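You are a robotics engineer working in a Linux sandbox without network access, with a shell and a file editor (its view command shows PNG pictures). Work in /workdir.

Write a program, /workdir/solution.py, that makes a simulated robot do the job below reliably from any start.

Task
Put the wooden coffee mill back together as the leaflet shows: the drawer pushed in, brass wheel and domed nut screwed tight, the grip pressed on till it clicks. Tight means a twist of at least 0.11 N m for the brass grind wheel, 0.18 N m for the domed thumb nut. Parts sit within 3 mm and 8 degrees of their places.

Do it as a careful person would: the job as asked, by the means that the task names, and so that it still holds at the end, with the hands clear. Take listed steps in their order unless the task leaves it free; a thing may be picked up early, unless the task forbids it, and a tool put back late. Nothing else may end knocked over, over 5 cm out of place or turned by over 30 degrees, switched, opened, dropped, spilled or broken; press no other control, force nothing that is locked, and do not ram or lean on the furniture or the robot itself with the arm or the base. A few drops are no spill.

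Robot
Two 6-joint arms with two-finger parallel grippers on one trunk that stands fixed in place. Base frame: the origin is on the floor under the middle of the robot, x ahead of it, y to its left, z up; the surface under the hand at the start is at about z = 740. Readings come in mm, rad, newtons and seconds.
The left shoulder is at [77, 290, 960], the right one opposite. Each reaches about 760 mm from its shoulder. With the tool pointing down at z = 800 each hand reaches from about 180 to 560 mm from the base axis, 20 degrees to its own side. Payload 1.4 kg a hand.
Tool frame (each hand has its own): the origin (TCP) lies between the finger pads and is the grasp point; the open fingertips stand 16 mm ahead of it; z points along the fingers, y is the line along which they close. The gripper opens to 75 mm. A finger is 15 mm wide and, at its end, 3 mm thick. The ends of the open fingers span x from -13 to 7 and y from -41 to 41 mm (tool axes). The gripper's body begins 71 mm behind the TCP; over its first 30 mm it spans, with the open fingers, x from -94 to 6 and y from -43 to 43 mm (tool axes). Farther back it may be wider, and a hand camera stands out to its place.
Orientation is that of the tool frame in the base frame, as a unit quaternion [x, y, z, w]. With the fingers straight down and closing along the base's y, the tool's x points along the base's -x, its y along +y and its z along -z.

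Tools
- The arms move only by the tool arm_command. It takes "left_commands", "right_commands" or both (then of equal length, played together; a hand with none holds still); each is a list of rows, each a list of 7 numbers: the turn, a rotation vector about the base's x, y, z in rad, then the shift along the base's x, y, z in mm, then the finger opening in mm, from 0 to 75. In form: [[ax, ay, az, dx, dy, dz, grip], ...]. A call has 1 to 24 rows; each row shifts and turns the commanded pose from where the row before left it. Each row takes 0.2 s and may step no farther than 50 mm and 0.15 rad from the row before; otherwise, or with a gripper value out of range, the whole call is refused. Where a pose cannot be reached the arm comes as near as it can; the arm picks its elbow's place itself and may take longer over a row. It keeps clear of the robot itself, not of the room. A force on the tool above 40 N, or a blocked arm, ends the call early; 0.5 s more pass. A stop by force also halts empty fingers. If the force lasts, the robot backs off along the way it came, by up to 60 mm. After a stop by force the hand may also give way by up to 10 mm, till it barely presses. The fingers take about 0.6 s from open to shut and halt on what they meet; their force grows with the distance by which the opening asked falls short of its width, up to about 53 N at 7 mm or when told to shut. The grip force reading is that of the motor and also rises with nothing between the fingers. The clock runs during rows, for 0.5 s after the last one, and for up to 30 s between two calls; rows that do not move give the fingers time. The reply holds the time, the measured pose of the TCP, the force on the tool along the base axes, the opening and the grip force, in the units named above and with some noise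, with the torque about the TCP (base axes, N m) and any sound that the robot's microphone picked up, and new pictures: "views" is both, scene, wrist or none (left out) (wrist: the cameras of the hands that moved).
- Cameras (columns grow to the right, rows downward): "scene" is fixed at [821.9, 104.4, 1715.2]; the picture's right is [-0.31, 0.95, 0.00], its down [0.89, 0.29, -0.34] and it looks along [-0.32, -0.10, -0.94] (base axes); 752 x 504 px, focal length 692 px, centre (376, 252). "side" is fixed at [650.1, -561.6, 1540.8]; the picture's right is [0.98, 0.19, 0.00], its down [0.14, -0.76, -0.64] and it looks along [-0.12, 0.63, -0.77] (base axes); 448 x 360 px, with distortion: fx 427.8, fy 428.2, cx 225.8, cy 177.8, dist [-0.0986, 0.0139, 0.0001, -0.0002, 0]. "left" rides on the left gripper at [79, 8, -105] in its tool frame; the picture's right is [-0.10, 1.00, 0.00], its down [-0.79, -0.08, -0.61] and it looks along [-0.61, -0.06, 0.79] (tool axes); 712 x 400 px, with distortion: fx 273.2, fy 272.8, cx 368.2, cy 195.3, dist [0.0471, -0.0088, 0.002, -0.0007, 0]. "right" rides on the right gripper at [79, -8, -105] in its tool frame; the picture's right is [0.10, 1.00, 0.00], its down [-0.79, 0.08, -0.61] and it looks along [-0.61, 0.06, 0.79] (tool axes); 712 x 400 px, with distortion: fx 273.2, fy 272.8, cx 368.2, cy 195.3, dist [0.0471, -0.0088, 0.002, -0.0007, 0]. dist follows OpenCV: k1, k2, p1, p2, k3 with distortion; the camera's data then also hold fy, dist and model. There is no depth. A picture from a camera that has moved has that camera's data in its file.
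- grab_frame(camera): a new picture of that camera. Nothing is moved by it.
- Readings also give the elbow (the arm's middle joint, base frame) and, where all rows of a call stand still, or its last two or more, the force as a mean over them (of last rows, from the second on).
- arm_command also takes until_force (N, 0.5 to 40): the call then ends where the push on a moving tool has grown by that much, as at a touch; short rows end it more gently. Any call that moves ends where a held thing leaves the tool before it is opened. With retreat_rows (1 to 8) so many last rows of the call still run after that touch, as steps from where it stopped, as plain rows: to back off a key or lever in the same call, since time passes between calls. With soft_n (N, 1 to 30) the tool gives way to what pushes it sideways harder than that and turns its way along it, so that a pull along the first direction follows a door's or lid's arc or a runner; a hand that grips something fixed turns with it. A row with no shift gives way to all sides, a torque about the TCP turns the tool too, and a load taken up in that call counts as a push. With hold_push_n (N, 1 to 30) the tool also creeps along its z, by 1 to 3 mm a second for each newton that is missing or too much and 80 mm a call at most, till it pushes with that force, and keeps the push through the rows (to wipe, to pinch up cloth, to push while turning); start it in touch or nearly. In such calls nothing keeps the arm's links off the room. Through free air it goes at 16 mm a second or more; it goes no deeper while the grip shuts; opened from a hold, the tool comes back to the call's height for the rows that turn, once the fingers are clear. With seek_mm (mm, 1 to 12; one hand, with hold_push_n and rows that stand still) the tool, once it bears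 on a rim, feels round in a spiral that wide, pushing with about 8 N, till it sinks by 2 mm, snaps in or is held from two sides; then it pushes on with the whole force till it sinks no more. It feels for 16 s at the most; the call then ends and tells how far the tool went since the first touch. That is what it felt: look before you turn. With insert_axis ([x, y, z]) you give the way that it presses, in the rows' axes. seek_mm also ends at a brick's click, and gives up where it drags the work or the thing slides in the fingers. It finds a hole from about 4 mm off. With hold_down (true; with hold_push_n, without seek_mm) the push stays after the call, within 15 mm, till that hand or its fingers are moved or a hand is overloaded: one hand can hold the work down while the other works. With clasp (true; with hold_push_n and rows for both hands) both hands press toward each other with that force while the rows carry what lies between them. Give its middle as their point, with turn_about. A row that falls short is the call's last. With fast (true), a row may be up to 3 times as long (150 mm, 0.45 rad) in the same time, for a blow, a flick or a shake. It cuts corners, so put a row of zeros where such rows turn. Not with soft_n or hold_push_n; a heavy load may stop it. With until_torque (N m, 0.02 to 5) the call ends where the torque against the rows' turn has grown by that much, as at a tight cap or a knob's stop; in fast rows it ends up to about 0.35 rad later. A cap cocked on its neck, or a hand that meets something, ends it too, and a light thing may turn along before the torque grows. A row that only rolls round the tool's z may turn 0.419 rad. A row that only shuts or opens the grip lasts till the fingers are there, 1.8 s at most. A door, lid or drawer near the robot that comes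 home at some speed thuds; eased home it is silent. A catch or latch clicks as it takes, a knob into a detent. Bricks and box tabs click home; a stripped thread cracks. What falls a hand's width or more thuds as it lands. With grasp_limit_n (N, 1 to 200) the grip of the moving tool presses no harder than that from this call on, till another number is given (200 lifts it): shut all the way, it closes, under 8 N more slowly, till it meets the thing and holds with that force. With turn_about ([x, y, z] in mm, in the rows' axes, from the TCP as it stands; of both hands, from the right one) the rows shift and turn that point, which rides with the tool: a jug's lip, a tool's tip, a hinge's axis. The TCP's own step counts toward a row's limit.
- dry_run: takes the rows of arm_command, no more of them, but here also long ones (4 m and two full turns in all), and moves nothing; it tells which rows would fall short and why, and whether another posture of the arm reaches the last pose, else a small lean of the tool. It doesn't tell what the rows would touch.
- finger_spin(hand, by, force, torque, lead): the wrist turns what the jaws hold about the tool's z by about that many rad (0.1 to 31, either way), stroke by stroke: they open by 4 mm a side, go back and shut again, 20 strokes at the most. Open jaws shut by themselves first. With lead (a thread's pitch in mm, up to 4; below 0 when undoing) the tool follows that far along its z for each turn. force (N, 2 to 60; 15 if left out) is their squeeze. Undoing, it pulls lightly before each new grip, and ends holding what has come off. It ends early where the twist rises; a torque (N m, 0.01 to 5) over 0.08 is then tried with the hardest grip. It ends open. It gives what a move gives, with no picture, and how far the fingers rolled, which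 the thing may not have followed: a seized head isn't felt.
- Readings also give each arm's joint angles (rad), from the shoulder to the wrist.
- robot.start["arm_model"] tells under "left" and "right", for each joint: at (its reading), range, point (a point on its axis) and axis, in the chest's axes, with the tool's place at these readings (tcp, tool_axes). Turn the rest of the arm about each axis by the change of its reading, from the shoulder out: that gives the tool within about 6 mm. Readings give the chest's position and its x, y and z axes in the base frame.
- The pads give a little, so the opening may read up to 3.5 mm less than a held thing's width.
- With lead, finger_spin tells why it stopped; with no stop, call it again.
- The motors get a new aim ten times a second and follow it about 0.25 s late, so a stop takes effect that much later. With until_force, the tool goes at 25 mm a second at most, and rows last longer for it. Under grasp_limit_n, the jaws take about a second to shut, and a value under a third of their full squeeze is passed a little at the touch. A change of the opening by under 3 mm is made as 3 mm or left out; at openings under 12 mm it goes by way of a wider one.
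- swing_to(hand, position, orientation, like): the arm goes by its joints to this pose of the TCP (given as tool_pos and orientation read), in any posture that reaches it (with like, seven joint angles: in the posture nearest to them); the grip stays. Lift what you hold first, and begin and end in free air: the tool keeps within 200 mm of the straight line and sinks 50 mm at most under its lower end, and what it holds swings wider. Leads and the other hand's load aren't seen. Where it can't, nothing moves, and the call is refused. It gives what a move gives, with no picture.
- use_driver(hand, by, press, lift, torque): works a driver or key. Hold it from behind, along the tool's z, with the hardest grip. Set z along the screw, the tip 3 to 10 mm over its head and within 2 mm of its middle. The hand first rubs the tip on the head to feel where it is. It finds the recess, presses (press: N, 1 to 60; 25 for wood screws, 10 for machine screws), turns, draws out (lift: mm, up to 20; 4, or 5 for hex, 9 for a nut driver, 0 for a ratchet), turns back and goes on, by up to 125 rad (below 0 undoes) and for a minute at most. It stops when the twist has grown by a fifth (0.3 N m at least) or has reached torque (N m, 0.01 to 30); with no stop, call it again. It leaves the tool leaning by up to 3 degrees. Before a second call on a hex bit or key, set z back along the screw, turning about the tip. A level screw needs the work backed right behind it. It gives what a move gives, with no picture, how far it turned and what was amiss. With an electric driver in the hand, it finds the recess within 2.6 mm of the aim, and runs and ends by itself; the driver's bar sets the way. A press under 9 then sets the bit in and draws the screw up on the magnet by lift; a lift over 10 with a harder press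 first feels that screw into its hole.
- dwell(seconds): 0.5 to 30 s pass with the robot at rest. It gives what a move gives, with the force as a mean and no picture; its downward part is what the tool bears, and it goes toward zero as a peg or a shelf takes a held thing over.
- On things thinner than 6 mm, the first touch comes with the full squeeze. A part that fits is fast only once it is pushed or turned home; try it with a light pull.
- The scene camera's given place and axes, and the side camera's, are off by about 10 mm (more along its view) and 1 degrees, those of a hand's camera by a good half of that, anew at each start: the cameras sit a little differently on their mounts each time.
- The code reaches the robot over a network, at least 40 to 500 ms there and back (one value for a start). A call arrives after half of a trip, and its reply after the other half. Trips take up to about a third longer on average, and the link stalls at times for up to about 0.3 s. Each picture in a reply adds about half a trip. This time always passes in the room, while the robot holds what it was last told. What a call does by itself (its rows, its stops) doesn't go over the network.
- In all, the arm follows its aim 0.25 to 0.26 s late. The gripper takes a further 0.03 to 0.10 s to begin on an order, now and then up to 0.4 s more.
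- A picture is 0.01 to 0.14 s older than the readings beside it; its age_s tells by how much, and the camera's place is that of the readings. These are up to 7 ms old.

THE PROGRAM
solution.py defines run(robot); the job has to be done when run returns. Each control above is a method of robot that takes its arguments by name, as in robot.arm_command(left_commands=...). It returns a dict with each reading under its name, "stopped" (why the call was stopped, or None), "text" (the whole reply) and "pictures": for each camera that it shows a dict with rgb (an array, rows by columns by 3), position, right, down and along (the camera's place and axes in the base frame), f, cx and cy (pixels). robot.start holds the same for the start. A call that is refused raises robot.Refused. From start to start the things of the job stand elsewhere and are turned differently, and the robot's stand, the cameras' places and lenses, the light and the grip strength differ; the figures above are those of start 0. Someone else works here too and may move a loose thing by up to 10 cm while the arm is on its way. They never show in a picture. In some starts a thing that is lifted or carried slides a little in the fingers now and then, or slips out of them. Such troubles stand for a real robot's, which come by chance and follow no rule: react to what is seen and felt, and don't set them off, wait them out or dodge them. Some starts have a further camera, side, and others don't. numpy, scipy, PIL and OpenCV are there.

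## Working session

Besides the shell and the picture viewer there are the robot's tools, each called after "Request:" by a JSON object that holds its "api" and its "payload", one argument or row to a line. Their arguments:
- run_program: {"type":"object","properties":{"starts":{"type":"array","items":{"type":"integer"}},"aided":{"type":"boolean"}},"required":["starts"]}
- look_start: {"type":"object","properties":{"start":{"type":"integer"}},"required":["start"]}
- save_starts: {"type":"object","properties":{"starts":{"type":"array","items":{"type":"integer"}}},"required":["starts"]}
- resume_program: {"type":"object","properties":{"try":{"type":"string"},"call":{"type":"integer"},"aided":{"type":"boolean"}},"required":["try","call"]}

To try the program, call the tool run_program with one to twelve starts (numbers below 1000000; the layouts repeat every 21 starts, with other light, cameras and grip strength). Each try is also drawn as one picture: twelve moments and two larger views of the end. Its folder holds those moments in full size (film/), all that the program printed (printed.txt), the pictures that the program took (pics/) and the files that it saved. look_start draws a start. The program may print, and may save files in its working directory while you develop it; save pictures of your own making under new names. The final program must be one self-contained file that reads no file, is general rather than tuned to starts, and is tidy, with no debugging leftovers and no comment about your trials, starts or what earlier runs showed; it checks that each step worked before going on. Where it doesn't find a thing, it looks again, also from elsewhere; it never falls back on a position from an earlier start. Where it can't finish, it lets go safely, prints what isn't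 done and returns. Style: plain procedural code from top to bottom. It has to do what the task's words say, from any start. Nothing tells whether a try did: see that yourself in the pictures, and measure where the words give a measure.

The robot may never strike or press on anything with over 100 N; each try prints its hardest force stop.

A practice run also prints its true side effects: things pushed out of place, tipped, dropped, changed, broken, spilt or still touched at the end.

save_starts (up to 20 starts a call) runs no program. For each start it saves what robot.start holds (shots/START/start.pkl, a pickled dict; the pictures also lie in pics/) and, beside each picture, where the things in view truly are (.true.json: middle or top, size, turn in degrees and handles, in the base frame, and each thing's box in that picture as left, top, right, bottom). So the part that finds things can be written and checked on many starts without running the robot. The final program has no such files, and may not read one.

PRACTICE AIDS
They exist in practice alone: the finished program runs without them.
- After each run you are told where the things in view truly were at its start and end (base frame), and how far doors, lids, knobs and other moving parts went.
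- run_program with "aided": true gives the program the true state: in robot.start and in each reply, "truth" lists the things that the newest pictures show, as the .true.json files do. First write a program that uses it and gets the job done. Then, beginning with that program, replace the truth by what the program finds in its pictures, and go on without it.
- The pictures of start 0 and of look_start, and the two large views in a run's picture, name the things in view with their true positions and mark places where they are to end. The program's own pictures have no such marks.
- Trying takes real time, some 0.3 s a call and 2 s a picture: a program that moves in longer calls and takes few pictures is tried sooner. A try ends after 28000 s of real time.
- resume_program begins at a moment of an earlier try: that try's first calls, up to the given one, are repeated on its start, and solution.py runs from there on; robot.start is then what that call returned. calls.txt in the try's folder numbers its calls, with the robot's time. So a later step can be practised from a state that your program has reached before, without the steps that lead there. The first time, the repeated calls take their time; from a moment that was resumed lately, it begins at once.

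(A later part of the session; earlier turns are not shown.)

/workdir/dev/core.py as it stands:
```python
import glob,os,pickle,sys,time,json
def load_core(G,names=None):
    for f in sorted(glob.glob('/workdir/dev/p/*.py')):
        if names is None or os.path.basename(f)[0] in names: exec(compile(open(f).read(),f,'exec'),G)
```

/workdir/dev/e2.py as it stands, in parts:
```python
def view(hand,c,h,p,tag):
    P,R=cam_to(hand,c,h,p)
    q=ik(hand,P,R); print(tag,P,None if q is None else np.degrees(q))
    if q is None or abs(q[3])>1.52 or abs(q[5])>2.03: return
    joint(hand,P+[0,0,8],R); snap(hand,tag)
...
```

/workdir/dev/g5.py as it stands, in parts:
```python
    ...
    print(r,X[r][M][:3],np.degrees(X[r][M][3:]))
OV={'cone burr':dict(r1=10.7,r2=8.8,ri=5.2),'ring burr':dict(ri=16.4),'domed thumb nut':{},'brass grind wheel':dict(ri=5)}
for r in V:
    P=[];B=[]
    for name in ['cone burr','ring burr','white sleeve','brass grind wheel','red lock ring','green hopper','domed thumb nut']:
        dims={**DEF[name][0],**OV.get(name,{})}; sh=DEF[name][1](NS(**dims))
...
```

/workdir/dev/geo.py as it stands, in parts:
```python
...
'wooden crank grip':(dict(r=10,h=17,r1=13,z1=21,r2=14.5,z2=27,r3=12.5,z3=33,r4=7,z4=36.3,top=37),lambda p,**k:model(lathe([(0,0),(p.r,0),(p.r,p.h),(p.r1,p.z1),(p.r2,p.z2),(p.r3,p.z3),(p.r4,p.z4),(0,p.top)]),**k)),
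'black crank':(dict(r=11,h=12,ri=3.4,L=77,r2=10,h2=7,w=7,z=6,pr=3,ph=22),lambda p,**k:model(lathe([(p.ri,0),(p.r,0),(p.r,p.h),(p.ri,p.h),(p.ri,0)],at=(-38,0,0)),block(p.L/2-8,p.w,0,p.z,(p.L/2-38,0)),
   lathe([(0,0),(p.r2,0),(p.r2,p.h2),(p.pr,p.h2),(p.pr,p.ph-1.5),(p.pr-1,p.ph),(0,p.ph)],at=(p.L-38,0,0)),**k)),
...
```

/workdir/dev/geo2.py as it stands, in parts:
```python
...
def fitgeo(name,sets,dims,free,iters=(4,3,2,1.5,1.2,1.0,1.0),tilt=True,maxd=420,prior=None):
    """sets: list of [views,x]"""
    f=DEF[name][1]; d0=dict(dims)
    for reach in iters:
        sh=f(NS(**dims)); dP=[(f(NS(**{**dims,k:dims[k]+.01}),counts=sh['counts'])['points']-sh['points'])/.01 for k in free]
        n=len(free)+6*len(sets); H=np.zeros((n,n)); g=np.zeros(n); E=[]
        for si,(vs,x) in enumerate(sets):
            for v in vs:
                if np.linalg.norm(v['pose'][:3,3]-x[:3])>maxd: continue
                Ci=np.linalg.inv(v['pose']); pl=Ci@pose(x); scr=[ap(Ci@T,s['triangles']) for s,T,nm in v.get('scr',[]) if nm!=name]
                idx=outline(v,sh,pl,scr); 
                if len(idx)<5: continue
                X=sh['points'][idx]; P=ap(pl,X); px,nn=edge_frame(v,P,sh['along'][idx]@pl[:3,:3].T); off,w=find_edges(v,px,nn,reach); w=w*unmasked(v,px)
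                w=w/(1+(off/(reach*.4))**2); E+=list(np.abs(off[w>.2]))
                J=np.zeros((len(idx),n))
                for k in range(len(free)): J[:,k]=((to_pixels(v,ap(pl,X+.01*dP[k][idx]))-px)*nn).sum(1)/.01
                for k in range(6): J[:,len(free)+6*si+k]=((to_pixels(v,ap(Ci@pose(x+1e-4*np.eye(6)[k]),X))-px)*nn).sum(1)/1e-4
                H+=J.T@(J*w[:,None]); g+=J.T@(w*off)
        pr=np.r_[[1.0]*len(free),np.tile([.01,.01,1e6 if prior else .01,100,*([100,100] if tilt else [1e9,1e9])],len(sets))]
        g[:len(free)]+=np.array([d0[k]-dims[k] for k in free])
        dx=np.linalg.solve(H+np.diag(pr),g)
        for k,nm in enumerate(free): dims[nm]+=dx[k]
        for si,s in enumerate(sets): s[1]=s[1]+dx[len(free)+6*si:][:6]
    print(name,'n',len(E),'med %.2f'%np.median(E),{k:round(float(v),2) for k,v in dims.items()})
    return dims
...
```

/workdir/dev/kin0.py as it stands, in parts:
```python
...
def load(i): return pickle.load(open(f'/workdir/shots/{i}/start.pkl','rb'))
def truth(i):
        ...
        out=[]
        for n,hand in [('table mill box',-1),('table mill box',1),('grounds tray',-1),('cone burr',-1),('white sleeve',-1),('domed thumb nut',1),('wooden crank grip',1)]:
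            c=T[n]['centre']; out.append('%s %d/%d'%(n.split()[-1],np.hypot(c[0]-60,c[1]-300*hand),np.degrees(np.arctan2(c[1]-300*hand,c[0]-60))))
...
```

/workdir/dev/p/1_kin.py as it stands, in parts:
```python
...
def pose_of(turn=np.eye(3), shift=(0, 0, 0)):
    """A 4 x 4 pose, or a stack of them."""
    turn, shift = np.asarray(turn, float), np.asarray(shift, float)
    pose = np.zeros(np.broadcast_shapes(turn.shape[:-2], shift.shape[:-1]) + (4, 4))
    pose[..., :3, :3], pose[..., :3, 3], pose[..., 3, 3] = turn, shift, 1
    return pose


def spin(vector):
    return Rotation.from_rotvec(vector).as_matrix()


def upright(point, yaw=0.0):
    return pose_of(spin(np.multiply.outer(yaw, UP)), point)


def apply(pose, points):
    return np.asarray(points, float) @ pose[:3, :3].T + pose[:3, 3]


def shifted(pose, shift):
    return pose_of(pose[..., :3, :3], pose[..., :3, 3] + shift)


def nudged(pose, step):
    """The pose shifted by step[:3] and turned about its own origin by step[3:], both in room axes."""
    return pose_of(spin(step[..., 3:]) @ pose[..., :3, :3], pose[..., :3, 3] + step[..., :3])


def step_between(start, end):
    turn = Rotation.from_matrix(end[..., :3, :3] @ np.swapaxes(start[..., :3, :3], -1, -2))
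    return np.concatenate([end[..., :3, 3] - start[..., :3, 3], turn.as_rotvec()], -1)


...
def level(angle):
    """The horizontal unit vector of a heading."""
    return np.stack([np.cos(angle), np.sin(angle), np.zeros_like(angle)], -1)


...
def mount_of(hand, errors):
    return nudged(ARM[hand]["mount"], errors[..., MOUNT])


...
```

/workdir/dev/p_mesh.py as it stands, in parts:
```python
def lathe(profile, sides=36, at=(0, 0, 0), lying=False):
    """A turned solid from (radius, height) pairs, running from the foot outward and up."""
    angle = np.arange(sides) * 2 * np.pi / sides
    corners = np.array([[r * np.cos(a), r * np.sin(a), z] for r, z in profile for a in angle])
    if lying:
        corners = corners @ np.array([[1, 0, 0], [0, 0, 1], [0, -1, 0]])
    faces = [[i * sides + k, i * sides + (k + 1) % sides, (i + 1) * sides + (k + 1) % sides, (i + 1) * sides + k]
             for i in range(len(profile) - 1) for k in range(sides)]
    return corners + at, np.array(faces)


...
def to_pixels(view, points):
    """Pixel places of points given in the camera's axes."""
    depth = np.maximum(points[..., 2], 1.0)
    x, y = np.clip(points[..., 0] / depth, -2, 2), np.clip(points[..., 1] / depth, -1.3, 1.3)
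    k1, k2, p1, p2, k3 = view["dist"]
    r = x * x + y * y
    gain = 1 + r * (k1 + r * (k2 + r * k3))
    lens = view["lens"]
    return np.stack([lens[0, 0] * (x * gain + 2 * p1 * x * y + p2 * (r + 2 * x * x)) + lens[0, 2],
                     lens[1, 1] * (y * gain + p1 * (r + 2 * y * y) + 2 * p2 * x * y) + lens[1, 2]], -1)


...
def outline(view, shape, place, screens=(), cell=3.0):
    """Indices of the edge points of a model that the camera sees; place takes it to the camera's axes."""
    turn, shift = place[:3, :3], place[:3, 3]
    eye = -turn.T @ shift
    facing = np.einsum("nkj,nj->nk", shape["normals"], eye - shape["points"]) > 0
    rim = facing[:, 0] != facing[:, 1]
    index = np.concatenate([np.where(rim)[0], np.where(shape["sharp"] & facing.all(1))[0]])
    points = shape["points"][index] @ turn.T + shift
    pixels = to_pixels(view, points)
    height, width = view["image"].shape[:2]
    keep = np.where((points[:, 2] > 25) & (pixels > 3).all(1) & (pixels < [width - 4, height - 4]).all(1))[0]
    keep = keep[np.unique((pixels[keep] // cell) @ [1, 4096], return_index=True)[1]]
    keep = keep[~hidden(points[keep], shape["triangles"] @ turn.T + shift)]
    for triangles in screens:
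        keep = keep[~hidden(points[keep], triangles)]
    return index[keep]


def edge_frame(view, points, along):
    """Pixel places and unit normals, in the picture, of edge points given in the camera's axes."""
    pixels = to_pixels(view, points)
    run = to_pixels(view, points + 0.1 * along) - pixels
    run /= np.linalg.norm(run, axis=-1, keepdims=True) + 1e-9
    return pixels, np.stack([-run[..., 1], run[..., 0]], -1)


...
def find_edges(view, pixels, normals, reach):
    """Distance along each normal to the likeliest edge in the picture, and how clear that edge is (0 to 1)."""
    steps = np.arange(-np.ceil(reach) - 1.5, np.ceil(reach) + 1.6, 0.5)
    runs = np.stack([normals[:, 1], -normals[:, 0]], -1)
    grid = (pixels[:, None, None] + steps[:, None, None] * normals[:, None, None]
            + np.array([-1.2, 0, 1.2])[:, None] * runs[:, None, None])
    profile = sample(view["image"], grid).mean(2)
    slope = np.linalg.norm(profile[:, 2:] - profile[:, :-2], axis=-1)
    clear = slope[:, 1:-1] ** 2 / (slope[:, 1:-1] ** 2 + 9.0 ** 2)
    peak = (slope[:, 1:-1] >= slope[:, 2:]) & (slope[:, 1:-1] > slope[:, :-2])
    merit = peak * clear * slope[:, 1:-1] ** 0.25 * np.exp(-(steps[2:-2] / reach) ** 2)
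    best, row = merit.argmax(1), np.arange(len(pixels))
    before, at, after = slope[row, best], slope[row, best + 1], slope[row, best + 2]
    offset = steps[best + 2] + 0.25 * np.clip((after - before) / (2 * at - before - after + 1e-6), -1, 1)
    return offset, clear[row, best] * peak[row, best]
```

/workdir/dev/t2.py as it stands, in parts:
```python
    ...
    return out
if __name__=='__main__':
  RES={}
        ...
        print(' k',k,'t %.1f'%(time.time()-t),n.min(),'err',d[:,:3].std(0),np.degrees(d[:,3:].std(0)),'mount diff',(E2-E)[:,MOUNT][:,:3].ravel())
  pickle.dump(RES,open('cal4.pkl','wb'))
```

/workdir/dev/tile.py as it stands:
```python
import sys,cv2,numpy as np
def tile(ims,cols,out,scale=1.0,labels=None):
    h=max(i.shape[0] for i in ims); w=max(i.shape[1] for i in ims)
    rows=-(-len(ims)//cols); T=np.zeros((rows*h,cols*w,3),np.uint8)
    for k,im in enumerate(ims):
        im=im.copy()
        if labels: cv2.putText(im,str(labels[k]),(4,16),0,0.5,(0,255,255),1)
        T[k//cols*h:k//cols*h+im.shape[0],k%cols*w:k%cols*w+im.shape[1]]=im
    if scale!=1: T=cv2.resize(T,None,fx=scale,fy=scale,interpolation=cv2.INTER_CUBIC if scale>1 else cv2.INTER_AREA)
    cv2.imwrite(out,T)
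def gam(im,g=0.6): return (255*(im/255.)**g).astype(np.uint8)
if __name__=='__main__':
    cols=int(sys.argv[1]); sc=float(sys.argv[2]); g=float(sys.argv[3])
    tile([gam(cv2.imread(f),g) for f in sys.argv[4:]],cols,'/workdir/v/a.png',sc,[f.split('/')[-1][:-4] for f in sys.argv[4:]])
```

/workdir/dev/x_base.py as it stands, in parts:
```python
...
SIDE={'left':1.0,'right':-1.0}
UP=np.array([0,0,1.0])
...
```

View /workdir/v/a.png

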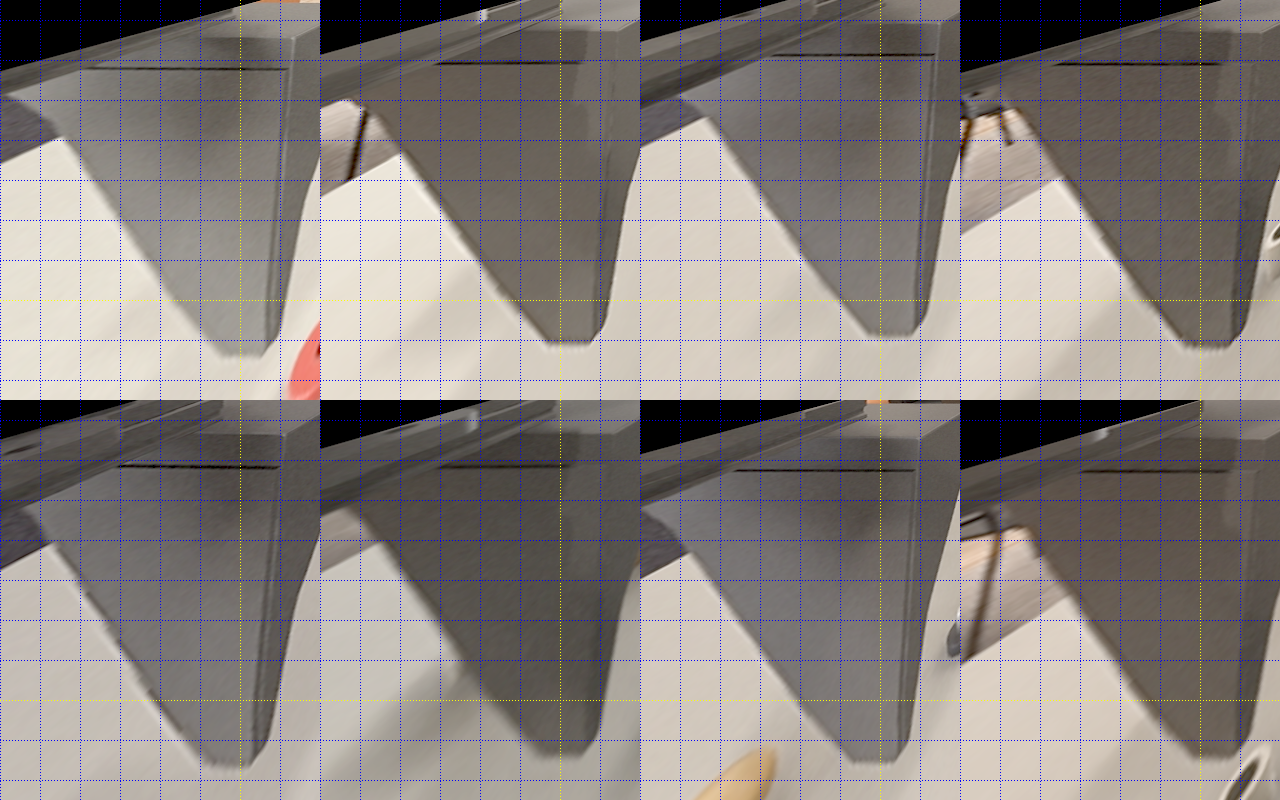

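```bash
cd /workdir/dev/p && cat > 2_mesh.py <<'EOF'
# ---------------------------------------------------------------- shapes

def tube(rings):
    """Corners and quadrilateral faces of a solid given as a row of closed rings."""
    count, sides = rings.shape[:2]
    faces = [[i * sides + k, i * sides + (k + 1) % sides, (i + 1) * sides + (k + 1) % sides, (i + 1) * sides + k]
             for i in range(count - 1) for k in range(sides)]
    return rings.reshape(-1, 3), np.array(faces)


def lathe(profile, pose=np.eye(4), sides=32):
    """A turned solid from (radius, height) pairs, running from the foot outward and up."""
    circle = level(np.arange(sides) * 2 * np.pi / sides)
    return tube(np.array([apply(pose, radius * circle + height * UP) for radius, height in profile]))


def loft(levels):
    """A solid from rectangles (x from, x to, y from, y to, height), running as for lathe."""
    return tube(np.array([[[x1, y1, z], [x0, y1, z], [x0, y0, z], [x1, y0, z]] for x0, x1, y0, y1, z in levels], float))


def slab(profile, x=0.0, y=0.0):
    """A closed solid from (half width, half depth, height) triples around (x, y)."""
    profile = [(0, 0, profile[0][2]), *profile, (0, 0, profile[-1][2])]
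    return loft([(x - a, x + a, y - b, y + b, z) for a, b, z in profile])


def model(*solids, spacing=1.5, counts=None):
    """Triangles of some solids, and points along their edges with the normals of the two faces there."""
    triangles, edges = [], []
    for corners, faces in solids:
        quad = corners[faces]
        normal = np.cross(quad[:, 2] - quad[:, 0], quad[:, 3] - quad[:, 1])
        normal /= np.linalg.norm(normal, axis=1, keepdims=True) + 1e-12
        triangles += [quad[:, [0, 1, 2]], quad[:, [0, 2, 3]]]
        owner = {(face[k], face[(k + 1) % 4]): i for i, face in enumerate(faces.tolist()) for k in range(4)}
        edges += [[corners[a], corners[b], normal[i], normal[owner[b, a]]]
                  for (a, b), i in owner.items() if a < b and (b, a) in owner]
    edges, triangles = np.array(edges), np.concatenate(triangles)
    bend, length = (edges[:, 2] * edges[:, 3]).sum(1), np.linalg.norm(edges[:, 1] - edges[:, 0], axis=1)
    if counts is None:
        counts = np.where((bend < 0.9999) & (length > 0.2), np.ceil(length / spacing), 0).astype(int)
    share = np.concatenate([(np.arange(count) + 0.5) / max(count, 1) for count in counts])[:, None]
    edges, bend, length = (np.repeat(values, counts, axis=0) for values in (edges, bend, length))
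    area = np.linalg.norm(np.cross(triangles[:, 1] - triangles[:, 0], triangles[:, 2] - triangles[:, 0]), axis=1)
    return {"points": edges[:, 0] + share * (edges[:, 1] - edges[:, 0]), "along": (edges[:, 1] - edges[:, 0]) / length[:, None],
            "normals": edges[:, 2:], "sharp": bend < 0.75, "triangles": triangles[area > 1e-6], "counts": counts}


EOF
cat > 3_vision.py <<'EOF'
# ---------------------------------------------------------------- seeing

def to_pixels(view, points):
    """Pixel places of points given in the camera's axes."""
    depth = np.maximum(points[..., 2], 1.0)
    x, y = np.clip(points[..., 0] / depth, -2, 2), np.clip(points[..., 1] / depth, -1.3, 1.3)
    (k1, k2, p1, p2, k3), lens = view["dist"], view["lens"]
    r = x * x + y * y
    gain = 1 + r * (k1 + r * (k2 + r * k3))
    return np.stack([lens[0, 0] * (x * gain + 2 * p1 * x * y + p2 * (r + 2 * x * x)) + lens[0, 2],
                     lens[1, 1] * (y * gain + p1 * (r + 2 * y * y) + 2 * p2 * x * y) + lens[1, 2]], -1)


def to_rays(view, pixels):
    """Directions, in the camera's axes, in which these pixels look."""
    flat = cv2.undistortPointsIter(np.asarray(pixels, float)[:, None], view["lens"], view["dist"], None, None, (3, 20, 1e-9))
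    return np.c_[flat[:, 0], np.ones(len(flat))]


def pick(image, pixels):
    """The values of the nearest pixels."""
    column, row = np.moveaxis(np.rint(pixels).astype(int), -1, 0)
    return image[np.clip(row, 0, image.shape[0] - 1), np.clip(column, 0, image.shape[1] - 1)]


def hidden(points, triangles):
    """Which points lie behind one of the triangles; all in the camera's axes."""
    a, b, c = triangles[:, 0], triangles[:, 1], triangles[:, 2]
    volume = (a * np.cross(b, c)).sum(1)
    a, b, c, volume = (values[volume < -1e-3] for values in (a, b, c, volume))
    u, v, w = ((np.cross(p, q) / volume[:, None]) @ points.T for p, q in ((b, c), (c, a), (a, b)))
    return ((u >= 0) & (v >= 0) & (w >= 0) & (u + v + w > 1 + 0.7 / np.linalg.norm(points, axis=1))).any(0)


def outline(view, shape, place, screens=(), cell=3.0):
    """Indices of the edge points of a shape that the camera sees; place takes the shape to the camera's axes."""
    eye = -place[:3, 3] @ place[:3, :3]
    facing = np.einsum("nkj,nj->nk", shape["normals"], eye - shape["points"]) > 0
    index = np.r_[np.where(facing[:, 0] != facing[:, 1])[0], np.where(shape["sharp"] & facing.all(1))[0]]
    points = apply(place, shape["points"][index])
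    pixels = to_pixels(view, points)
    keep = np.where((points[:, 2] > 25) & pick(view["free"], pixels).astype(bool))[0]
    keep = keep[np.unique((pixels[keep] // cell) @ [1, 4096], return_index=True)[1]]
    for triangles in (apply(place, shape["triangles"]), *screens):
        keep = keep[~hidden(points[keep], triangles)]
    return index[keep]


def edge_frame(view, points, along):
    """Pixel places and unit normals, in the picture, of edge points given in the camera's axes."""
    pixels = to_pixels(view, points)
    run = to_pixels(view, points + 0.1 * along) - pixels
    run /= np.linalg.norm(run, axis=-1, keepdims=True) + 1e-9
    return pixels, np.stack([-run[..., 1], run[..., 0]], -1)


def find_edges(view, pixels, normals, reach):
    """Distance along each normal to the likeliest edge in the picture, and how clear that edge is (0 to 1)."""
    steps = np.arange(-np.ceil(reach) - 1.5, np.ceil(reach) + 1.6, 0.5)
    runs = np.array([-1.2, 0, 1.2])[:, None] * (normals[:, ::-1] * [1, -1])[:, None]
    grid = (pixels[:, None] + steps[:, None] * normals[:, None])[:, :, None] + runs[:, None]
    samples = cv2.remap(view["image"], grid.reshape(len(pixels), -1, 2).astype(np.float32), None, cv2.INTER_LINEAR,
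                        borderMode=cv2.BORDER_REPLICATE)
    profile = samples.reshape(len(pixels), len(steps), 3, 3).mean(2)
    slope = np.linalg.norm(profile[:, 2:] - profile[:, :-2], axis=-1)
    before, here, after = slope[:, :-2], slope[:, 1:-1], slope[:, 2:]
    clear = ((here >= after) & (here > before)) * here ** 2 / (here ** 2 + 9.0 ** 2)
    row, best = np.arange(len(pixels)), (clear * here ** 0.25 * np.exp(-(steps[2:-2] / reach) ** 2)).argmax(1)
    between = np.clip((after - before) / (2 * here - before - after + 1e-6), -1, 1)[row, best]
    return steps[best + 2] + 0.25 * between, clear[row, best]


def edge_rows(view, shape, pose, index, reach):
    """For edge points of a shape: where they are in the room, the picture's offset there, its rate per mm and its weight."""
    place = np.linalg.inv(view["pose"]) @ pose
    points = apply(place, shape["points"][index])
    pixels, normals = edge_frame(view, points, shape["along"][index] @ place[:3, :3].T)
    offset, clear = find_edges(view, pixels, normals, reach)
    rate = ((to_pixels(view, points[:, None] + 0.01 * view["pose"][:3, :3]) - pixels[:, None]) * normals[:, None]).sum(-1) / 0.01
    return apply(pose, shape["points"][index]), offset, rate, clear / (1 + (offset / (0.4 * reach)) ** 2)


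EOF
cd .. && cat > t4.py <<'EOF'
from t2 import *
from tile import *
from types import SimpleNamespace as NS
RES=pickle.load(open('cal4.pkl','rb'))
def finger(p,**k):
    return model(loft([(0,0,p.y0,p.y0,-66),(p.b5,p.f5,p.y0,p.t5,-66),(p.b5,p.f5,p.y0,p.t5,-52),(p.b4,p.f5-1.2,p.y0,p.t4,-35),(p.b3,p.f5-2.4,p.y0,p.t3,-20),(p.b2,p.f5-3.5,p.y0,p.t2,-5),(p.b1,p.f1,p.y0,p.t1,11),(p.b0,p.f0,p.y0,p.t0,p.z0),(0,0,p.y0,p.y0,p.z0)]),**k)
def mirror(sh,s):
    m=np.array([1,s,1.]); return {**sh,'points':sh['points']*m,'along':sh['along']*m,'normals':sh['normals']*m,'triangles':(sh['triangles']*m)[:,::s]}
D=dict(y0=0.,b5=-60,f5=11,t5=25,b4=-46,t4=17,b3=-35,t3=10,b2=-23,t2=5.5,b1=-10,f1=5.5,t1=3,b0=-7,f0=3,t0=2.5,z0=15)
sets=[]
for run,(allv,A) in RES.items():
    ARM.update(A)
    for h in SIDE:
        M=mount_of(h,ARM[h]['errors']); vs=[v for v in allv if v['camera']==h and 'open' in v['tag']][:6]
        for v in vs:
            v['pose']=M; v['image']=cv2.GaussianBlur(v['rgb'].astype('f4'),(0,0),.6); v['free']=np.zeros((400,712),np.uint8); v['free'][3:275,3:-3]=1
        sets.append([vs,np.eye(4),run+h])
def rim(v,sh,pl,scr):
    i=outline(v,{**sh,'sharp':sh['sharp']&False},pl,scr); return i
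def go(free,reaches):
    for reach in reaches:
        sh=finger(NS(**D)); dP=[(finger(NS(**{**D,k:D[k]+.01}),counts=sh['counts'])['points']-sh['points'])/.01 for k in free]
        n=len(free)+6*len(sets); H=np.zeros((n,n)); g=np.zeros(n); E=[]
        for si,(vs,T,_) in enumerate(sets):
            for v in vs:
                for s in (1,-1):
                    P=T@upright([0,s*v['gap']/2,0]); m=mirror(sh,s); Ci=np.linalg.inv(v['pose'])
                    i=rim(v,m,Ci@P,[apply(Ci@T@upright([0,-s*v['gap']/2,0]),mirror(sh,-s)['triangles'])])
                    if v['gap']<5: i=i[sh['points'][i,1]>1.5]
                    X,off,rate,w=edge_rows(v,m,P,i,reach); J=np.zeros((len(i),n)); E+=list(abs(off))
                    for k in range(len(free)): J[:,k]=(rate*dP[k][i]*[1,s,1]).sum(1)
                    J[:,len(free)+6*si:][:,:6]=np.c_[rate,np.cross(X,rate)]; H+=J.T@(J*w[:,None]); g+=J.T@(w*off)
        sg=np.r_[[5.]*len(free),np.tile([2,2,2,.008,.008,.008],len(sets))]; dev=np.r_[[D[k]-D0[k] for k in free],np.concatenate([step_between(np.eye(4),s[1]) for s in sets])]
        dx=np.linalg.solve(H+np.diag(1/sg**2),g-dev/sg**2)
        for k,nm in enumerate(free): D[nm]+=dx[k]
        for si,s in enumerate(sets): s[1]=nudged(s[1],dx[len(free)+6*si:][:6])
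    print(np.median(E),{k:round(float(v),1) for k,v in D.items()})
D0=dict(D)
go(list(D),(10,8,6,5,4,3,3,2,2,1.5,1.5,1.5,1.5))
for s in sets: d=step_between(np.eye(4),s[1]); print(s[2],d[:3],np.degrees(d[3:]))
sh=finger(NS(**D)); ims=[]
for vs,T,_ in sets[4:6]:
  for v in vs[0],vs[3]:
    im=cv2.resize(gam(v['rgb'][140:320,170:570,::-1].copy(),.6),None,fx=1.75,fy=1.75,interpolation=cv2.INTER_CUBIC)
    for s in (1,-1):
        pl=np.linalg.inv(v['pose'])@T@upright([0,s*v['gap']/2,0]); m=mirror(sh,s)
        for p in (to_pixels(v,apply(pl,m['points'][rim(v,m,pl,[])]))-[170,140]+.5)*1.75-.5: cv2.circle(im,(int(p[0]*8),int(p[1]*8)),6,(255,0,255),-1,cv2.LINE_AA,3)
    ims.append(im)
tile(ims,2,'/workdir/v/a.png')
EOF
python3 t4.py
```

```text
0.3786257728934288 {'y0': 0.4, 'b5': -60.0, 'f5': 8.9, 't5': 23.3, 'b4': -45.1, 't4': 16.3, 'b3': -33.4, 't3': 11.0, 'b2': -25.5, 't2': 6.6, 'b1': -14.6, 'f1': 9.2, 't1': 1.8, 'b0': -6.7, 'f0': 5.0, 't0': 0.2, 'z0': 18.7}
005_start3left [-0.56 -0.49 -2.59] [ 0.17 -0.01  0.3 ]
005_start3right [ 0.41  1.27 -3.26] [-0.35  0.32  0.08]
006_start7left [ 0.32 -1.57 -4.78] [0.32 0.32 0.13]
006_start7right [ 0.05  1.07 -3.04] [-0.1   0.13 -0.27]
006_start1left [-1.82  0.75 -3.2 ] [ 0.12 -0.09  0.49]
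006_start1right [ 0.4   0.07 -3.44] [-0.3   0.34  0.15]
006_start8left [-0.93  0.82 -3.5 ] [ 0.73 -0.19  0.28]
006_start8right [ 2.05  0.45 -1.62] [-0.34  0.17 -0.13]
```

View /workdir/v/a.png

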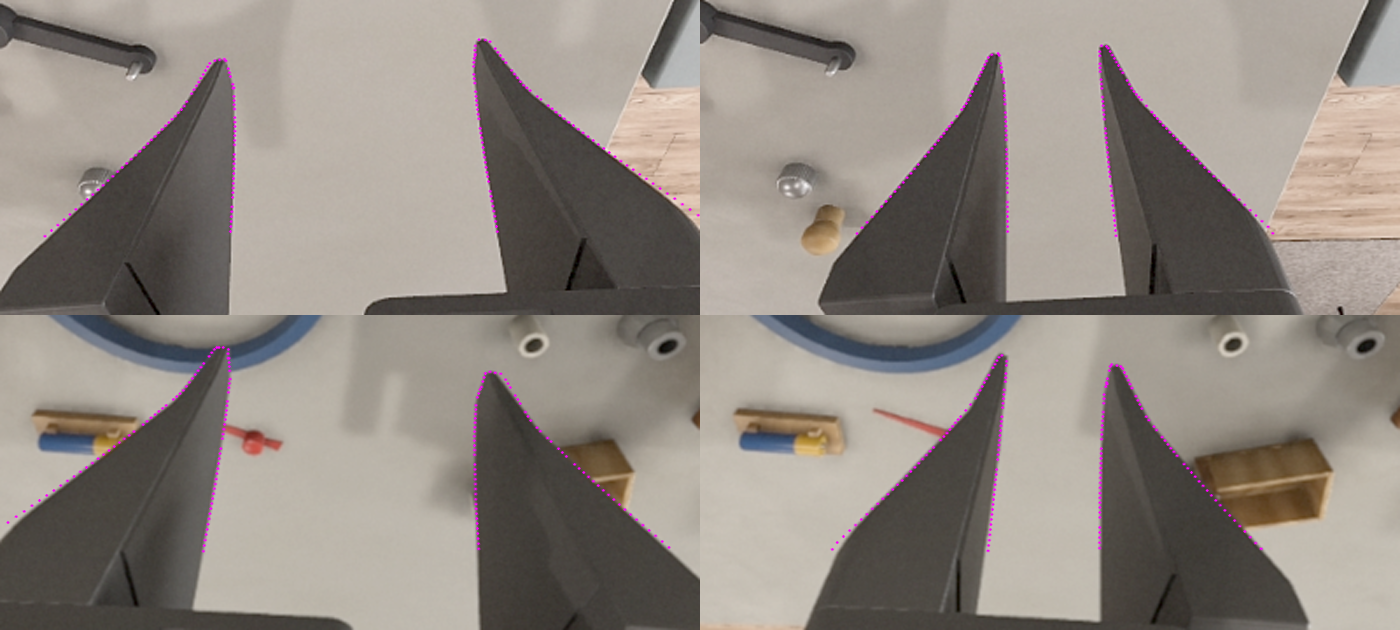

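```bash
cd /workdir/dev; python3 - <<'EOF'
s=open('t4.py').read()
a=s.index('def finger'); b=s.index('def mirror')
s=s[:a]+'''def finger(p,**k):
    p=vars(p); Z=[-66,-54,-38,-23,-8,p['z1'],p['z0']]; R=[]
    for z,i in zip(Z,[5,5,4,3,2,1,0]):
        f={5:p['f5'],4:p['f5']*.75+p['f1']*.25,3:p['f5']*.5+p['f1']*.5,2:p['f5']*.26+p['f1']*.74,1:p['f1'],0:p['f0']}[i]; b=p[f'b{i}']; t=p[f't{i}']
        R.append([[f-p['s']*t,t,z],[b+(f-b)*.1,t*.9,z],[b,p['y0'],z],[f,p['y0'],z]])
    R=np.array(R,float); R=np.concatenate([[R[0].mean(0)*np.ones((4,1))],R,[R[-1].mean(0)*np.ones((4,1))]])
    return model(tube(R),**k)
'''+s[b:]
s=s.replace("D=dict(y0=0.,b5=-60,f5=11,t5=25,b4=-46,t4=17,b3=-35,t3=10,b2=-23,t2=5.5,b1=-10,f1=5.5,t1=3,b0=-7,f0=3,t0=2.5,z0=15)","D=dict(y0=0.,s=.3,b5=-60,f5=11,t5=25,b4=-47,t4=18,b3=-36,t3=12,b2=-25,t2=7,b1=-11,f1=6.5,t1=3,b0=-7,f0=3.5,t0=2.,z0=15.5,z1=11.5)")
s=s.replace("dx=np.linalg.solve(H+np.diag(1/sg**2),g-dev/sg**2)","Mn=np.c_[np.zeros((6,len(free))),np.tile(np.diag([10,10,10,1e3,1e3,1e3]),len(sets))]; dx=np.linalg.solve(H+np.diag(1/sg**2)+Mn.T@Mn,g-dev/sg**2-Mn.T@Mn@dev)")
s=s.replace("b+(f-b)*.1,t*.9","b+(f-b)*.55,t*.6")
open('t4.py','w').write(s)
EOF
python3 t4.py
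```

```text
0.3413376957178116 {'y0': 0.5, 's': -0.3, 'b5': -60.0, 'f5': 0.4, 't5': 23.1, 'b4': -44.0, 't4': 17.3, 'b3': -33.7, 't3': 11.4, 'b2': -26.1, 't2': 6.4, 'b1': -9.6, 'f1': 5.0, 't1': 2.7, 'b0': -8.1, 'f0': 4.4, 't0': 0.2, 'z0': 15.5, 'z1': 14.6}
005_start3left [-0.59 -0.66  0.63] [ 0.11 -0.12  0.16]
005_start3right [ 0.53  1.19 -0.29] [-0.22  0.19  0.04]
006_start7left [ 0.08 -1.84 -1.14] [0.25 0.03 0.03]
006_start7right [ 0.12  0.97 -0.14] [-0.05  0.02 -0.35]
006_start1left [-1.89  0.54  0.06] [ 0.01 -0.23  0.28]
006_start1right [ 0.48 -0.02 -0.64] [-0.12  0.01  0.1 ]
006_start8left [-0.84  0.47  0.08] [ 0.32  0.09 -0.15]
006_start8right [2.1  0.37 1.43] [-0.29  0.01 -0.21]
```

View /workdir/v/a.png

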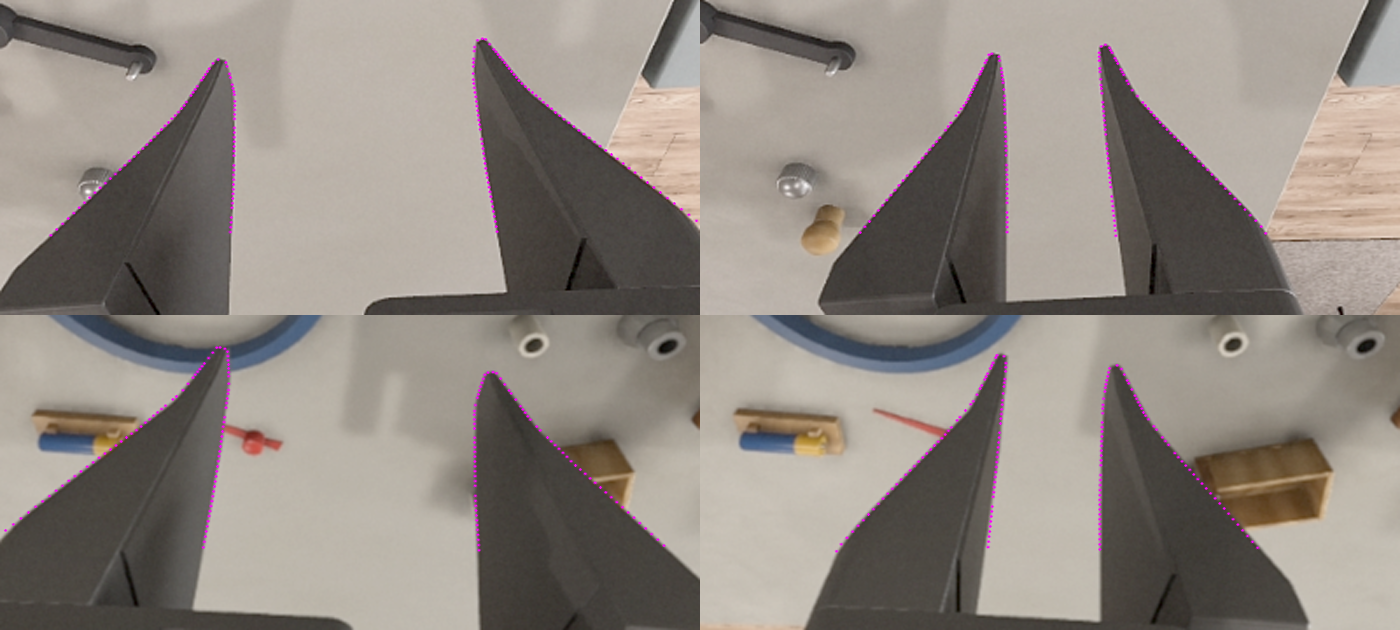

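```bash
cd /workdir/dev; cat > geo5.py <<'EOF'
from t2 import *
from tile import *
import kin0
from types import SimpleNamespace as NS
LY=lambda y,z: pose_of(spin([np.pi/2,0,0]),[0,y,z])
def ring(ri,r,lo,hi,c=0,**k): return lathe([(ri,lo),(r,lo)]+([(r,hi-c),(r-c,hi)] if c else [(r,hi)])+[(ri,hi),(ri,lo)],**k)
DEF={
'table mill box':(dict(f=3,b=64,bh=14,w=52,wh=79,t=58,th=85,ro=28.7,ri=25.5,rh=90.4,s=4.7,sh=154,u=2.7,top=190,c=1.5),lambda p,**k:model(
  slab([(p.b-p.c,p.b-p.c,p.f),(p.b,p.b,p.f+p.c),(p.b,p.b,p.bh-p.c),(p.b-p.c,p.b-p.c,p.bh)]),slab([(p.w,p.w,p.bh),(p.w,p.w,p.wh)]),
  slab([(p.t-1,p.t-1,p.wh),(p.t,p.t,p.wh+1),(p.t,p.t,p.th-1),(p.t-1,p.t-1,p.th)]),ring(p.ri,p.ro,p.th,p.rh),
  lathe([(0,p.th),(p.s,p.th),(p.s,p.sh-1),(p.s-1,p.sh),(p.u,p.sh),(p.u,p.top-1),(p.u-1,p.top),(0,p.top)],sides=24),**k)),
'cone burr':(dict(r=15,h0=2,r1=10.7,h1=16,r2=8.8,h=26,ri=5.3),lambda p,**k:model(lathe([(p.ri,0),(p.r,0),(p.r,p.h0),(p.r1,p.h1),(p.r2,p.h1),(p.r2,p.h),(p.ri,p.h),(p.ri,0)]),**k)),
'ring burr':(dict(r=22,h=20,ri=16.5,c=1.),lambda p,**k:model(ring(p.ri,p.r,0,p.h,p.c),**k)),
'white sleeve':(dict(r=8,h=22,ri=5.3),lambda p,**k:model(ring(p.ri,p.r,0,p.h),**k)),
'green hopper':(dict(r0=25.8,h0=18,r=42,h1=34,h=49,ri=39,hub=10,bore=5.3,bw=4,hh=49,rin=23,bh=6),lambda p,**k:model(lathe([(p.rin,0),(p.r0,0),(p.r0,p.h0),(p.r,p.h1),(p.r,p.h),(p.ri,p.h),(p.ri,p.h1+1),(p.rin,p.h0+1),(p.rin,0)],sides=48),
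   ring(p.bore,p.hub,p.hh-8,p.hh,sides=24),*[slab([(15,p.bw,p.hh-p.bh),(15,p.bw,p.hh)],x) for x in (-24,24)],**k)),
'brass grind wheel':(dict(r=16,h=12,ri=5.2),lambda p,**k:model(ring(p.ri,p.r,0,p.h),**k)),
'red lock ring':(dict(r=12,h=8,ri=3.4),lambda p,**k:model(ring(p.ri,p.r,0,p.h),**k)),
'domed thumb nut':(dict(r=13,h=13,r1=11.3,r2=10,z2=17.5,r3=6,z3=20.5,top=21.5),lambda p,**k:model(lathe([(0,0),(p.r,0),(p.r,p.h),(p.r1,p.h),(p.r2,p.z2),(p.r3,p.z3),(0,p.top)]),**k)),
'wooden crank grip':(dict(r=10.5,rb=10.5,h=18,r1=13.5,z1=22,r2=14.5,z2=27,r3=12.5,z3=33,r4=7,z4=36.3,top=37),lambda p,**k:model(lathe([(0,0),(p.rb,0),(p.r,p.h),(p.r1,p.z1),(p.r2,p.z2),(p.r3,p.z3),(p.r4,p.z4),(0,p.top)]),**k)),
'black crank':(dict(r=11,h=14,ri=3.3,L=77,r2=9.7,h2=7,w=7,z=6.5,pr=2.7,ph=22),lambda p,**k:model(ring(p.ri,p.r,0,p.h,pose=upright([-38,0,0])),slab([(p.L/2-8,p.w,0),(p.L/2-8,p.w,p.z)],p.L/2-38),
   lathe([(0,0),(p.r2,0),(p.r2,p.h2),(p.pr,p.h2),(p.pr,p.ph-1.5),(p.pr-1,p.ph),(0,p.ph)],upright([p.L-38,0,0])),**k)),
'grounds tray':(dict(w=26,h=32,back=53,f=-25,ft=7.5,pw=28,ph=38,t=3.5,sr=4.8,kr=9.7,ks=9,kl=11,kz=20),lambda p,**k:model(
   loft([(0,0,0,0,0),(-p.w,p.w,p.f,p.back,0),(-p.w,p.w,p.f,p.back,p.h),(p.t-p.w,p.w-p.t,p.f,p.back-p.t,p.h),(p.t-p.w,p.w-p.t,p.f,p.back-p.t,3),(0,0,0,0,3)]),slab([(p.pw,p.ft/2,0),(p.pw,p.ft/2,p.ph)],0,p.f-p.ft/2),
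   lathe([(0,0),(p.sr,0),(p.sr,p.ks),(p.kr,p.ks),(p.kr,p.ks+p.kl),(0,p.ks+p.kl)],LY(p.f-p.ft,p.kz),24),**k)),
}
def fitgeo(name,sets,dims,free,iters,spread,maxd=420,quiet=False):
    f=DEF[name][1]; d0=dict(dims); P0=[s[1] for s in sets]
    for reach in iters:
        sh=f(NS(**dims)); dP=[(f(NS(**{**dims,k:dims[k]+.01}),counts=sh['counts'])['points']-sh['points'])/.01 for k in free]
        n=len(free)+6*len(sets); H=np.zeros((n,n)); g=np.zeros(n); E=[]
        for si,(vs,P) in enumerate(sets):
            for v in vs:
                if np.linalg.norm(v['pose'][:3,3]-P[:3,3])>maxd: continue
                Ci=np.linalg.inv(v['pose']); i=outline(v,sh,Ci@P,[apply(Ci,t) for t,nm in v.get('scr',[]) if nm!=name])
                if len(i)<5: continue
                X,off,rate,w=edge_rows(v,sh,P,i,reach); E+=list(abs(off[w>.2])); J=np.zeros((len(i),n))
                for k in range(len(free)): J[:,k]=(rate*(dP[k][i]@P[:3,:3].T)).sum(1)
                J[:,len(free)+6*si:][:,:6]=np.c_[rate,np.cross(X-P[:3,3],rate)]; H+=J.T@(J*w[:,None]); g+=J.T@(w*off)
        sg=np.r_[[1.]*len(free),np.tile(spread,len(sets))]; dev=np.r_[[dims[k]-d0[k] for k in free],np.concatenate([step_between(p,s[1]) for p,s in zip(P0,sets)])]
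        dx=np.linalg.solve(H+np.diag(1/sg**2),g-dev/sg**2)
        for k,nm in enumerate(free): dims[nm]+=dx[k]
        for si,s in enumerate(sets): s[1]=nudged(s[1],dx[len(free)+6*si:][:6])
    if not quiet: print(name,'n',len(E),'med %.2f'%np.median(E),{k:round(float(v),2) for k,v in dims.items()})
    return dims
def coarse(vs,sh,P,span,step,zs=(0,)):
    g=np.arange(-span,span+.1,step); G=np.array([[a,b,c] for a in g for b in g for c in zs]); sc=np.zeros(len(G))
    for v in vs:
        Ci=np.linalg.inv(v['pose']); pl=Ci@P; idx=outline(v,sh,pl,cell=4)
        if len(idx)<5: continue
        if 'grad' not in v:
            b=cv2.GaussianBlur(v['image'],(0,0),.8); v['grad']=np.dstack([cv2.Sobel(b,-1,1,0)/8,cv2.Sobel(b,-1,0,1)/8])*v['free'][...,None]
        X=apply(pl,sh['points'][idx]); px,n=edge_frame(v,X,sh['along'][idx]@pl[:3,:3].T)
        gr=pick(v['grad'],to_pixels(v,X[None]+(G@Ci[:3,:3].T)[:,None]))
        a=((gr[...,:3]*n[:,:1]+gr[...,3:]*n[:,1:])**2).sum(-1); sc+=(a/((gr**2).sum(-1)+16)).sum(1)
    return shifted(P,G[sc.argmax()])
def tp(t): return upright([*t['centre'][:2],740],np.radians(t['yaw']))
if __name__=='__main__':
    RES=pickle.load(open('cal4.pkl','rb')); M='table mill box'; VS={}; TR={}; X={}; md=dict(DEF[M][0]); msh=DEF[M][1](NS(**md))
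    for r,(allv,A) in RES.items():
        vs=VS[r]=[v for v in allv if v['tag']=='cal']; TR[r]=kin0.truth(int(r.split('start')[1]))
        for v in vs: v['image']=cv2.GaussianBlur(v['rgb'].astype('f4'),(0,0),.6); v['free'][:4]=0; v['free'][-4:]=0; v['free'][:,:4]=0; v['free'][:,-4:]=0
        s=[[vs,coarse(vs[::4],msh,tp(TR[r][M]),24,2,range(-12,13,3))]]; fitgeo(M,s,md,[],(5,4,3,2,1.5,1),[20,20,20,.1,.1,.1],quiet=True); X[r]={M:s[0][1]}
    S=[[VS[r],X[r][M]] for r in RES]; fitgeo(M,S,md,[k for k in md if k not in('top',)],(2,1.5,1.2,1,1,1),[20,20,20,.1,.1,.1]); msh=DEF[M][1](NS(**md))
    for r,s in zip(RES,S):
        G=tp(TR[r][M])@np.linalg.inv(s[1]); d=step_between(tp(TR[r][M]),s[1]); print(r,d[:3],np.degrees(d[3:]))
        for v in VS[r]: v['pose']=G@v['pose']; v['scr']=[(apply(tp(TR[r][M]),msh['triangles']),M)]
    for name in DEF:
        if name==M: continue
        dims=dict(DEF[name][0]); sh=DEF[name][1](NS(**dims))
        S=[[VS[r],coarse([v for v in VS[r] if np.linalg.norm(v['pose'][:3,3]-tp(TR[r][name])[:3,3])<450],sh,tp(TR[r][name]),4,1)] for r in RES]
        fitgeo(name,S,dims,[],(2,1.5,1.2,1),[3,3,3,1e-4,1e-4,.05],quiet=True); print('   z',np.array([s[1][2,3]-740 for s in S]))
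        for r,s in zip(RES,S): s[1][2,3]=740
        fitgeo(name,S,dims,list(dims),(2,1.5,1.2,1.2,1,1),[3,3,.01,1e-4,1e-4,.05])
        for r,s in zip(RES,S): X[r][name]=s[1]
    for r in RES:
        names=[n for n in DEF if n not in(M,'black crank')]; A=np.array([X[r][n][:2,3] for n in names]); B=np.array([TR[r][n]['centre'][:2] for n in names])
        a=(A-A.mean(0))@[1,1j]; b=(B-B.mean(0))@[1,1j]; k=(b*a.conj()).sum()/(abs(a)**2).sum(); print(r,'scale %.4f'%abs(k),'rot',np.degrees(np.angle(k)),'res',np.abs(b-k*a))
EOF
time python3 geo5.py
```

```text
table mill box n 72112 med 0.24 {'f': 2.53, 'b': 64.07, 'bh': 13.98, 'w': 51.88, 'wh': 78.81, 't': 57.6, 'th': 84.93, 'ro': 28.52, 'ri': 26.68, 'rh': 90.04, 's': 4.7, 'sh': 153.6, 'u': 2.59, 'top': 190.0, 'c': 1.74}
005_start3 [-6.96  0.25  3.43] [-0.17 -0.01 -0.19]
006_start7 [-2.25  1.63  4.62] [-0.29 -0.21  0.04]
006_start1 [-3.76 -1.21  1.96] [-0.19  0.07  0.36]
006_start8 [13.78  4.57 -2.56] [-0.12  0.14  0.99]
   z [-0.09 -0.34 -0.19 -0.33]
cone burr n 2699 med 0.18 {'r': 15.2, 'h0': 3.87, 'r1': 10.86, 'h1': 14.36, 'r2': 8.87, 'h': 25.9, 'ri': 5.07}
   z [-0.53 -0.43 -0.23 -0.4 ]
ring burr n 4265 med 0.16 {'r': 21.98, 'h': 19.62, 'ri': 16.45, 'c': 1.36}
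   z [ 0.   -0.38 -0.43  0.  ]
white sleeve n 128 med 0.10 {'r': 7.99, 'h': 21.76, 'ri': 5.16}
   z [-0.5  -0.45 -0.77 -0.31]
green hopper n 1156 med 0.11 {'r0': 26.36, 'h0': 17.12, 'r': 42.01, 'h1': 32.64, 'h': 48.61, 'ri': 38.94, 'hub': 9.94, 'bore': 5.42, 'bw': 3.81, 'hh': 48.81, 'rin': 23.0, 'bh': 4.89}
   z [0.67 0.38 0.98 0.46]
brass grind wheel n 3737 med 0.28 {'r': 15.3, 'h': 12.68, 'ri': 4.99}
   z [0.   0.05 0.65 0.  ]
red lock ring n 936 med 0.18 {'r': 11.87, 'h': 8.35, 'ri': 3.24}
   z [0.8  0.82 0.92 0.61]
domed thumb nut n 3043 med 0.29 {'r': 12.75, 'h': 13.56, 'r1': 12.07, 'r2': 9.28, 'z2': 18.74, 'r3': 6.24, 'z3': 20.84, 'top': 21.5}
   z [0.26 0.24 0.21 0.  ]
wooden crank grip n 2073 med 0.17 {'r': 11.13, 'rb': 10.89, 'h': 20.63, 'r1': 14.42, 'z1': 22.27, 'r2': 14.62, 'z2': 28.33, 'r3': 13.87, 'z3': 31.53, 'r4': 7.14, 'z4': 37.3, 'top': 37.0}
   z [1.41 1.65 1.49 1.34]
black crank n 3159 med 0.16 {'r': 10.92, 'h': 15.93, 'ri': 2.96, 'L': 77.71, 'r2': 9.07, 'h2': 7.37, 'w': 6.6, 'z': 7.52, 'pr': 2.78, 'ph': 21.83}
   z [ 0.25  0.88  0.3  -0.17]
grounds tray n 8055 med 0.22 {'w': 26.08, 'h': 32.68, 'back': 52.23, 'f': -24.24, 'ft': 7.31, 'pw': 27.4, 'ph': 37.86, 't': 3.73, 'sr': 4.49, 'kr': 9.79, 'ks': 11.15, 'kl': 10.96, 'kz': 20.58}
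005_start3 scale 1.0035 rot -0.556805764710118 res [0.85 0.47 1.22 1.34 2.04 3.85 1.5  1.32 0.29]
006_start7 scale 0.9975 rot -0.3159809776809746 res [0.31 0.2  0.3  0.16 0.18 0.53 0.49 0.23 1.19]
006_start1 scale 1.0008 rot 0.44203545497305585 res [0.36 0.46 0.37 0.62 0.4  0.61 0.85 0.92 1.65]
006_start8 scale 1.0004 rot 0.06818589613627414 res [0.99 1.01 3.55 0.89 2.85 1.1  2.32 3.79 1.21]
real	0m39.296s
user	0m48.850s
sys	0m3.075s
```

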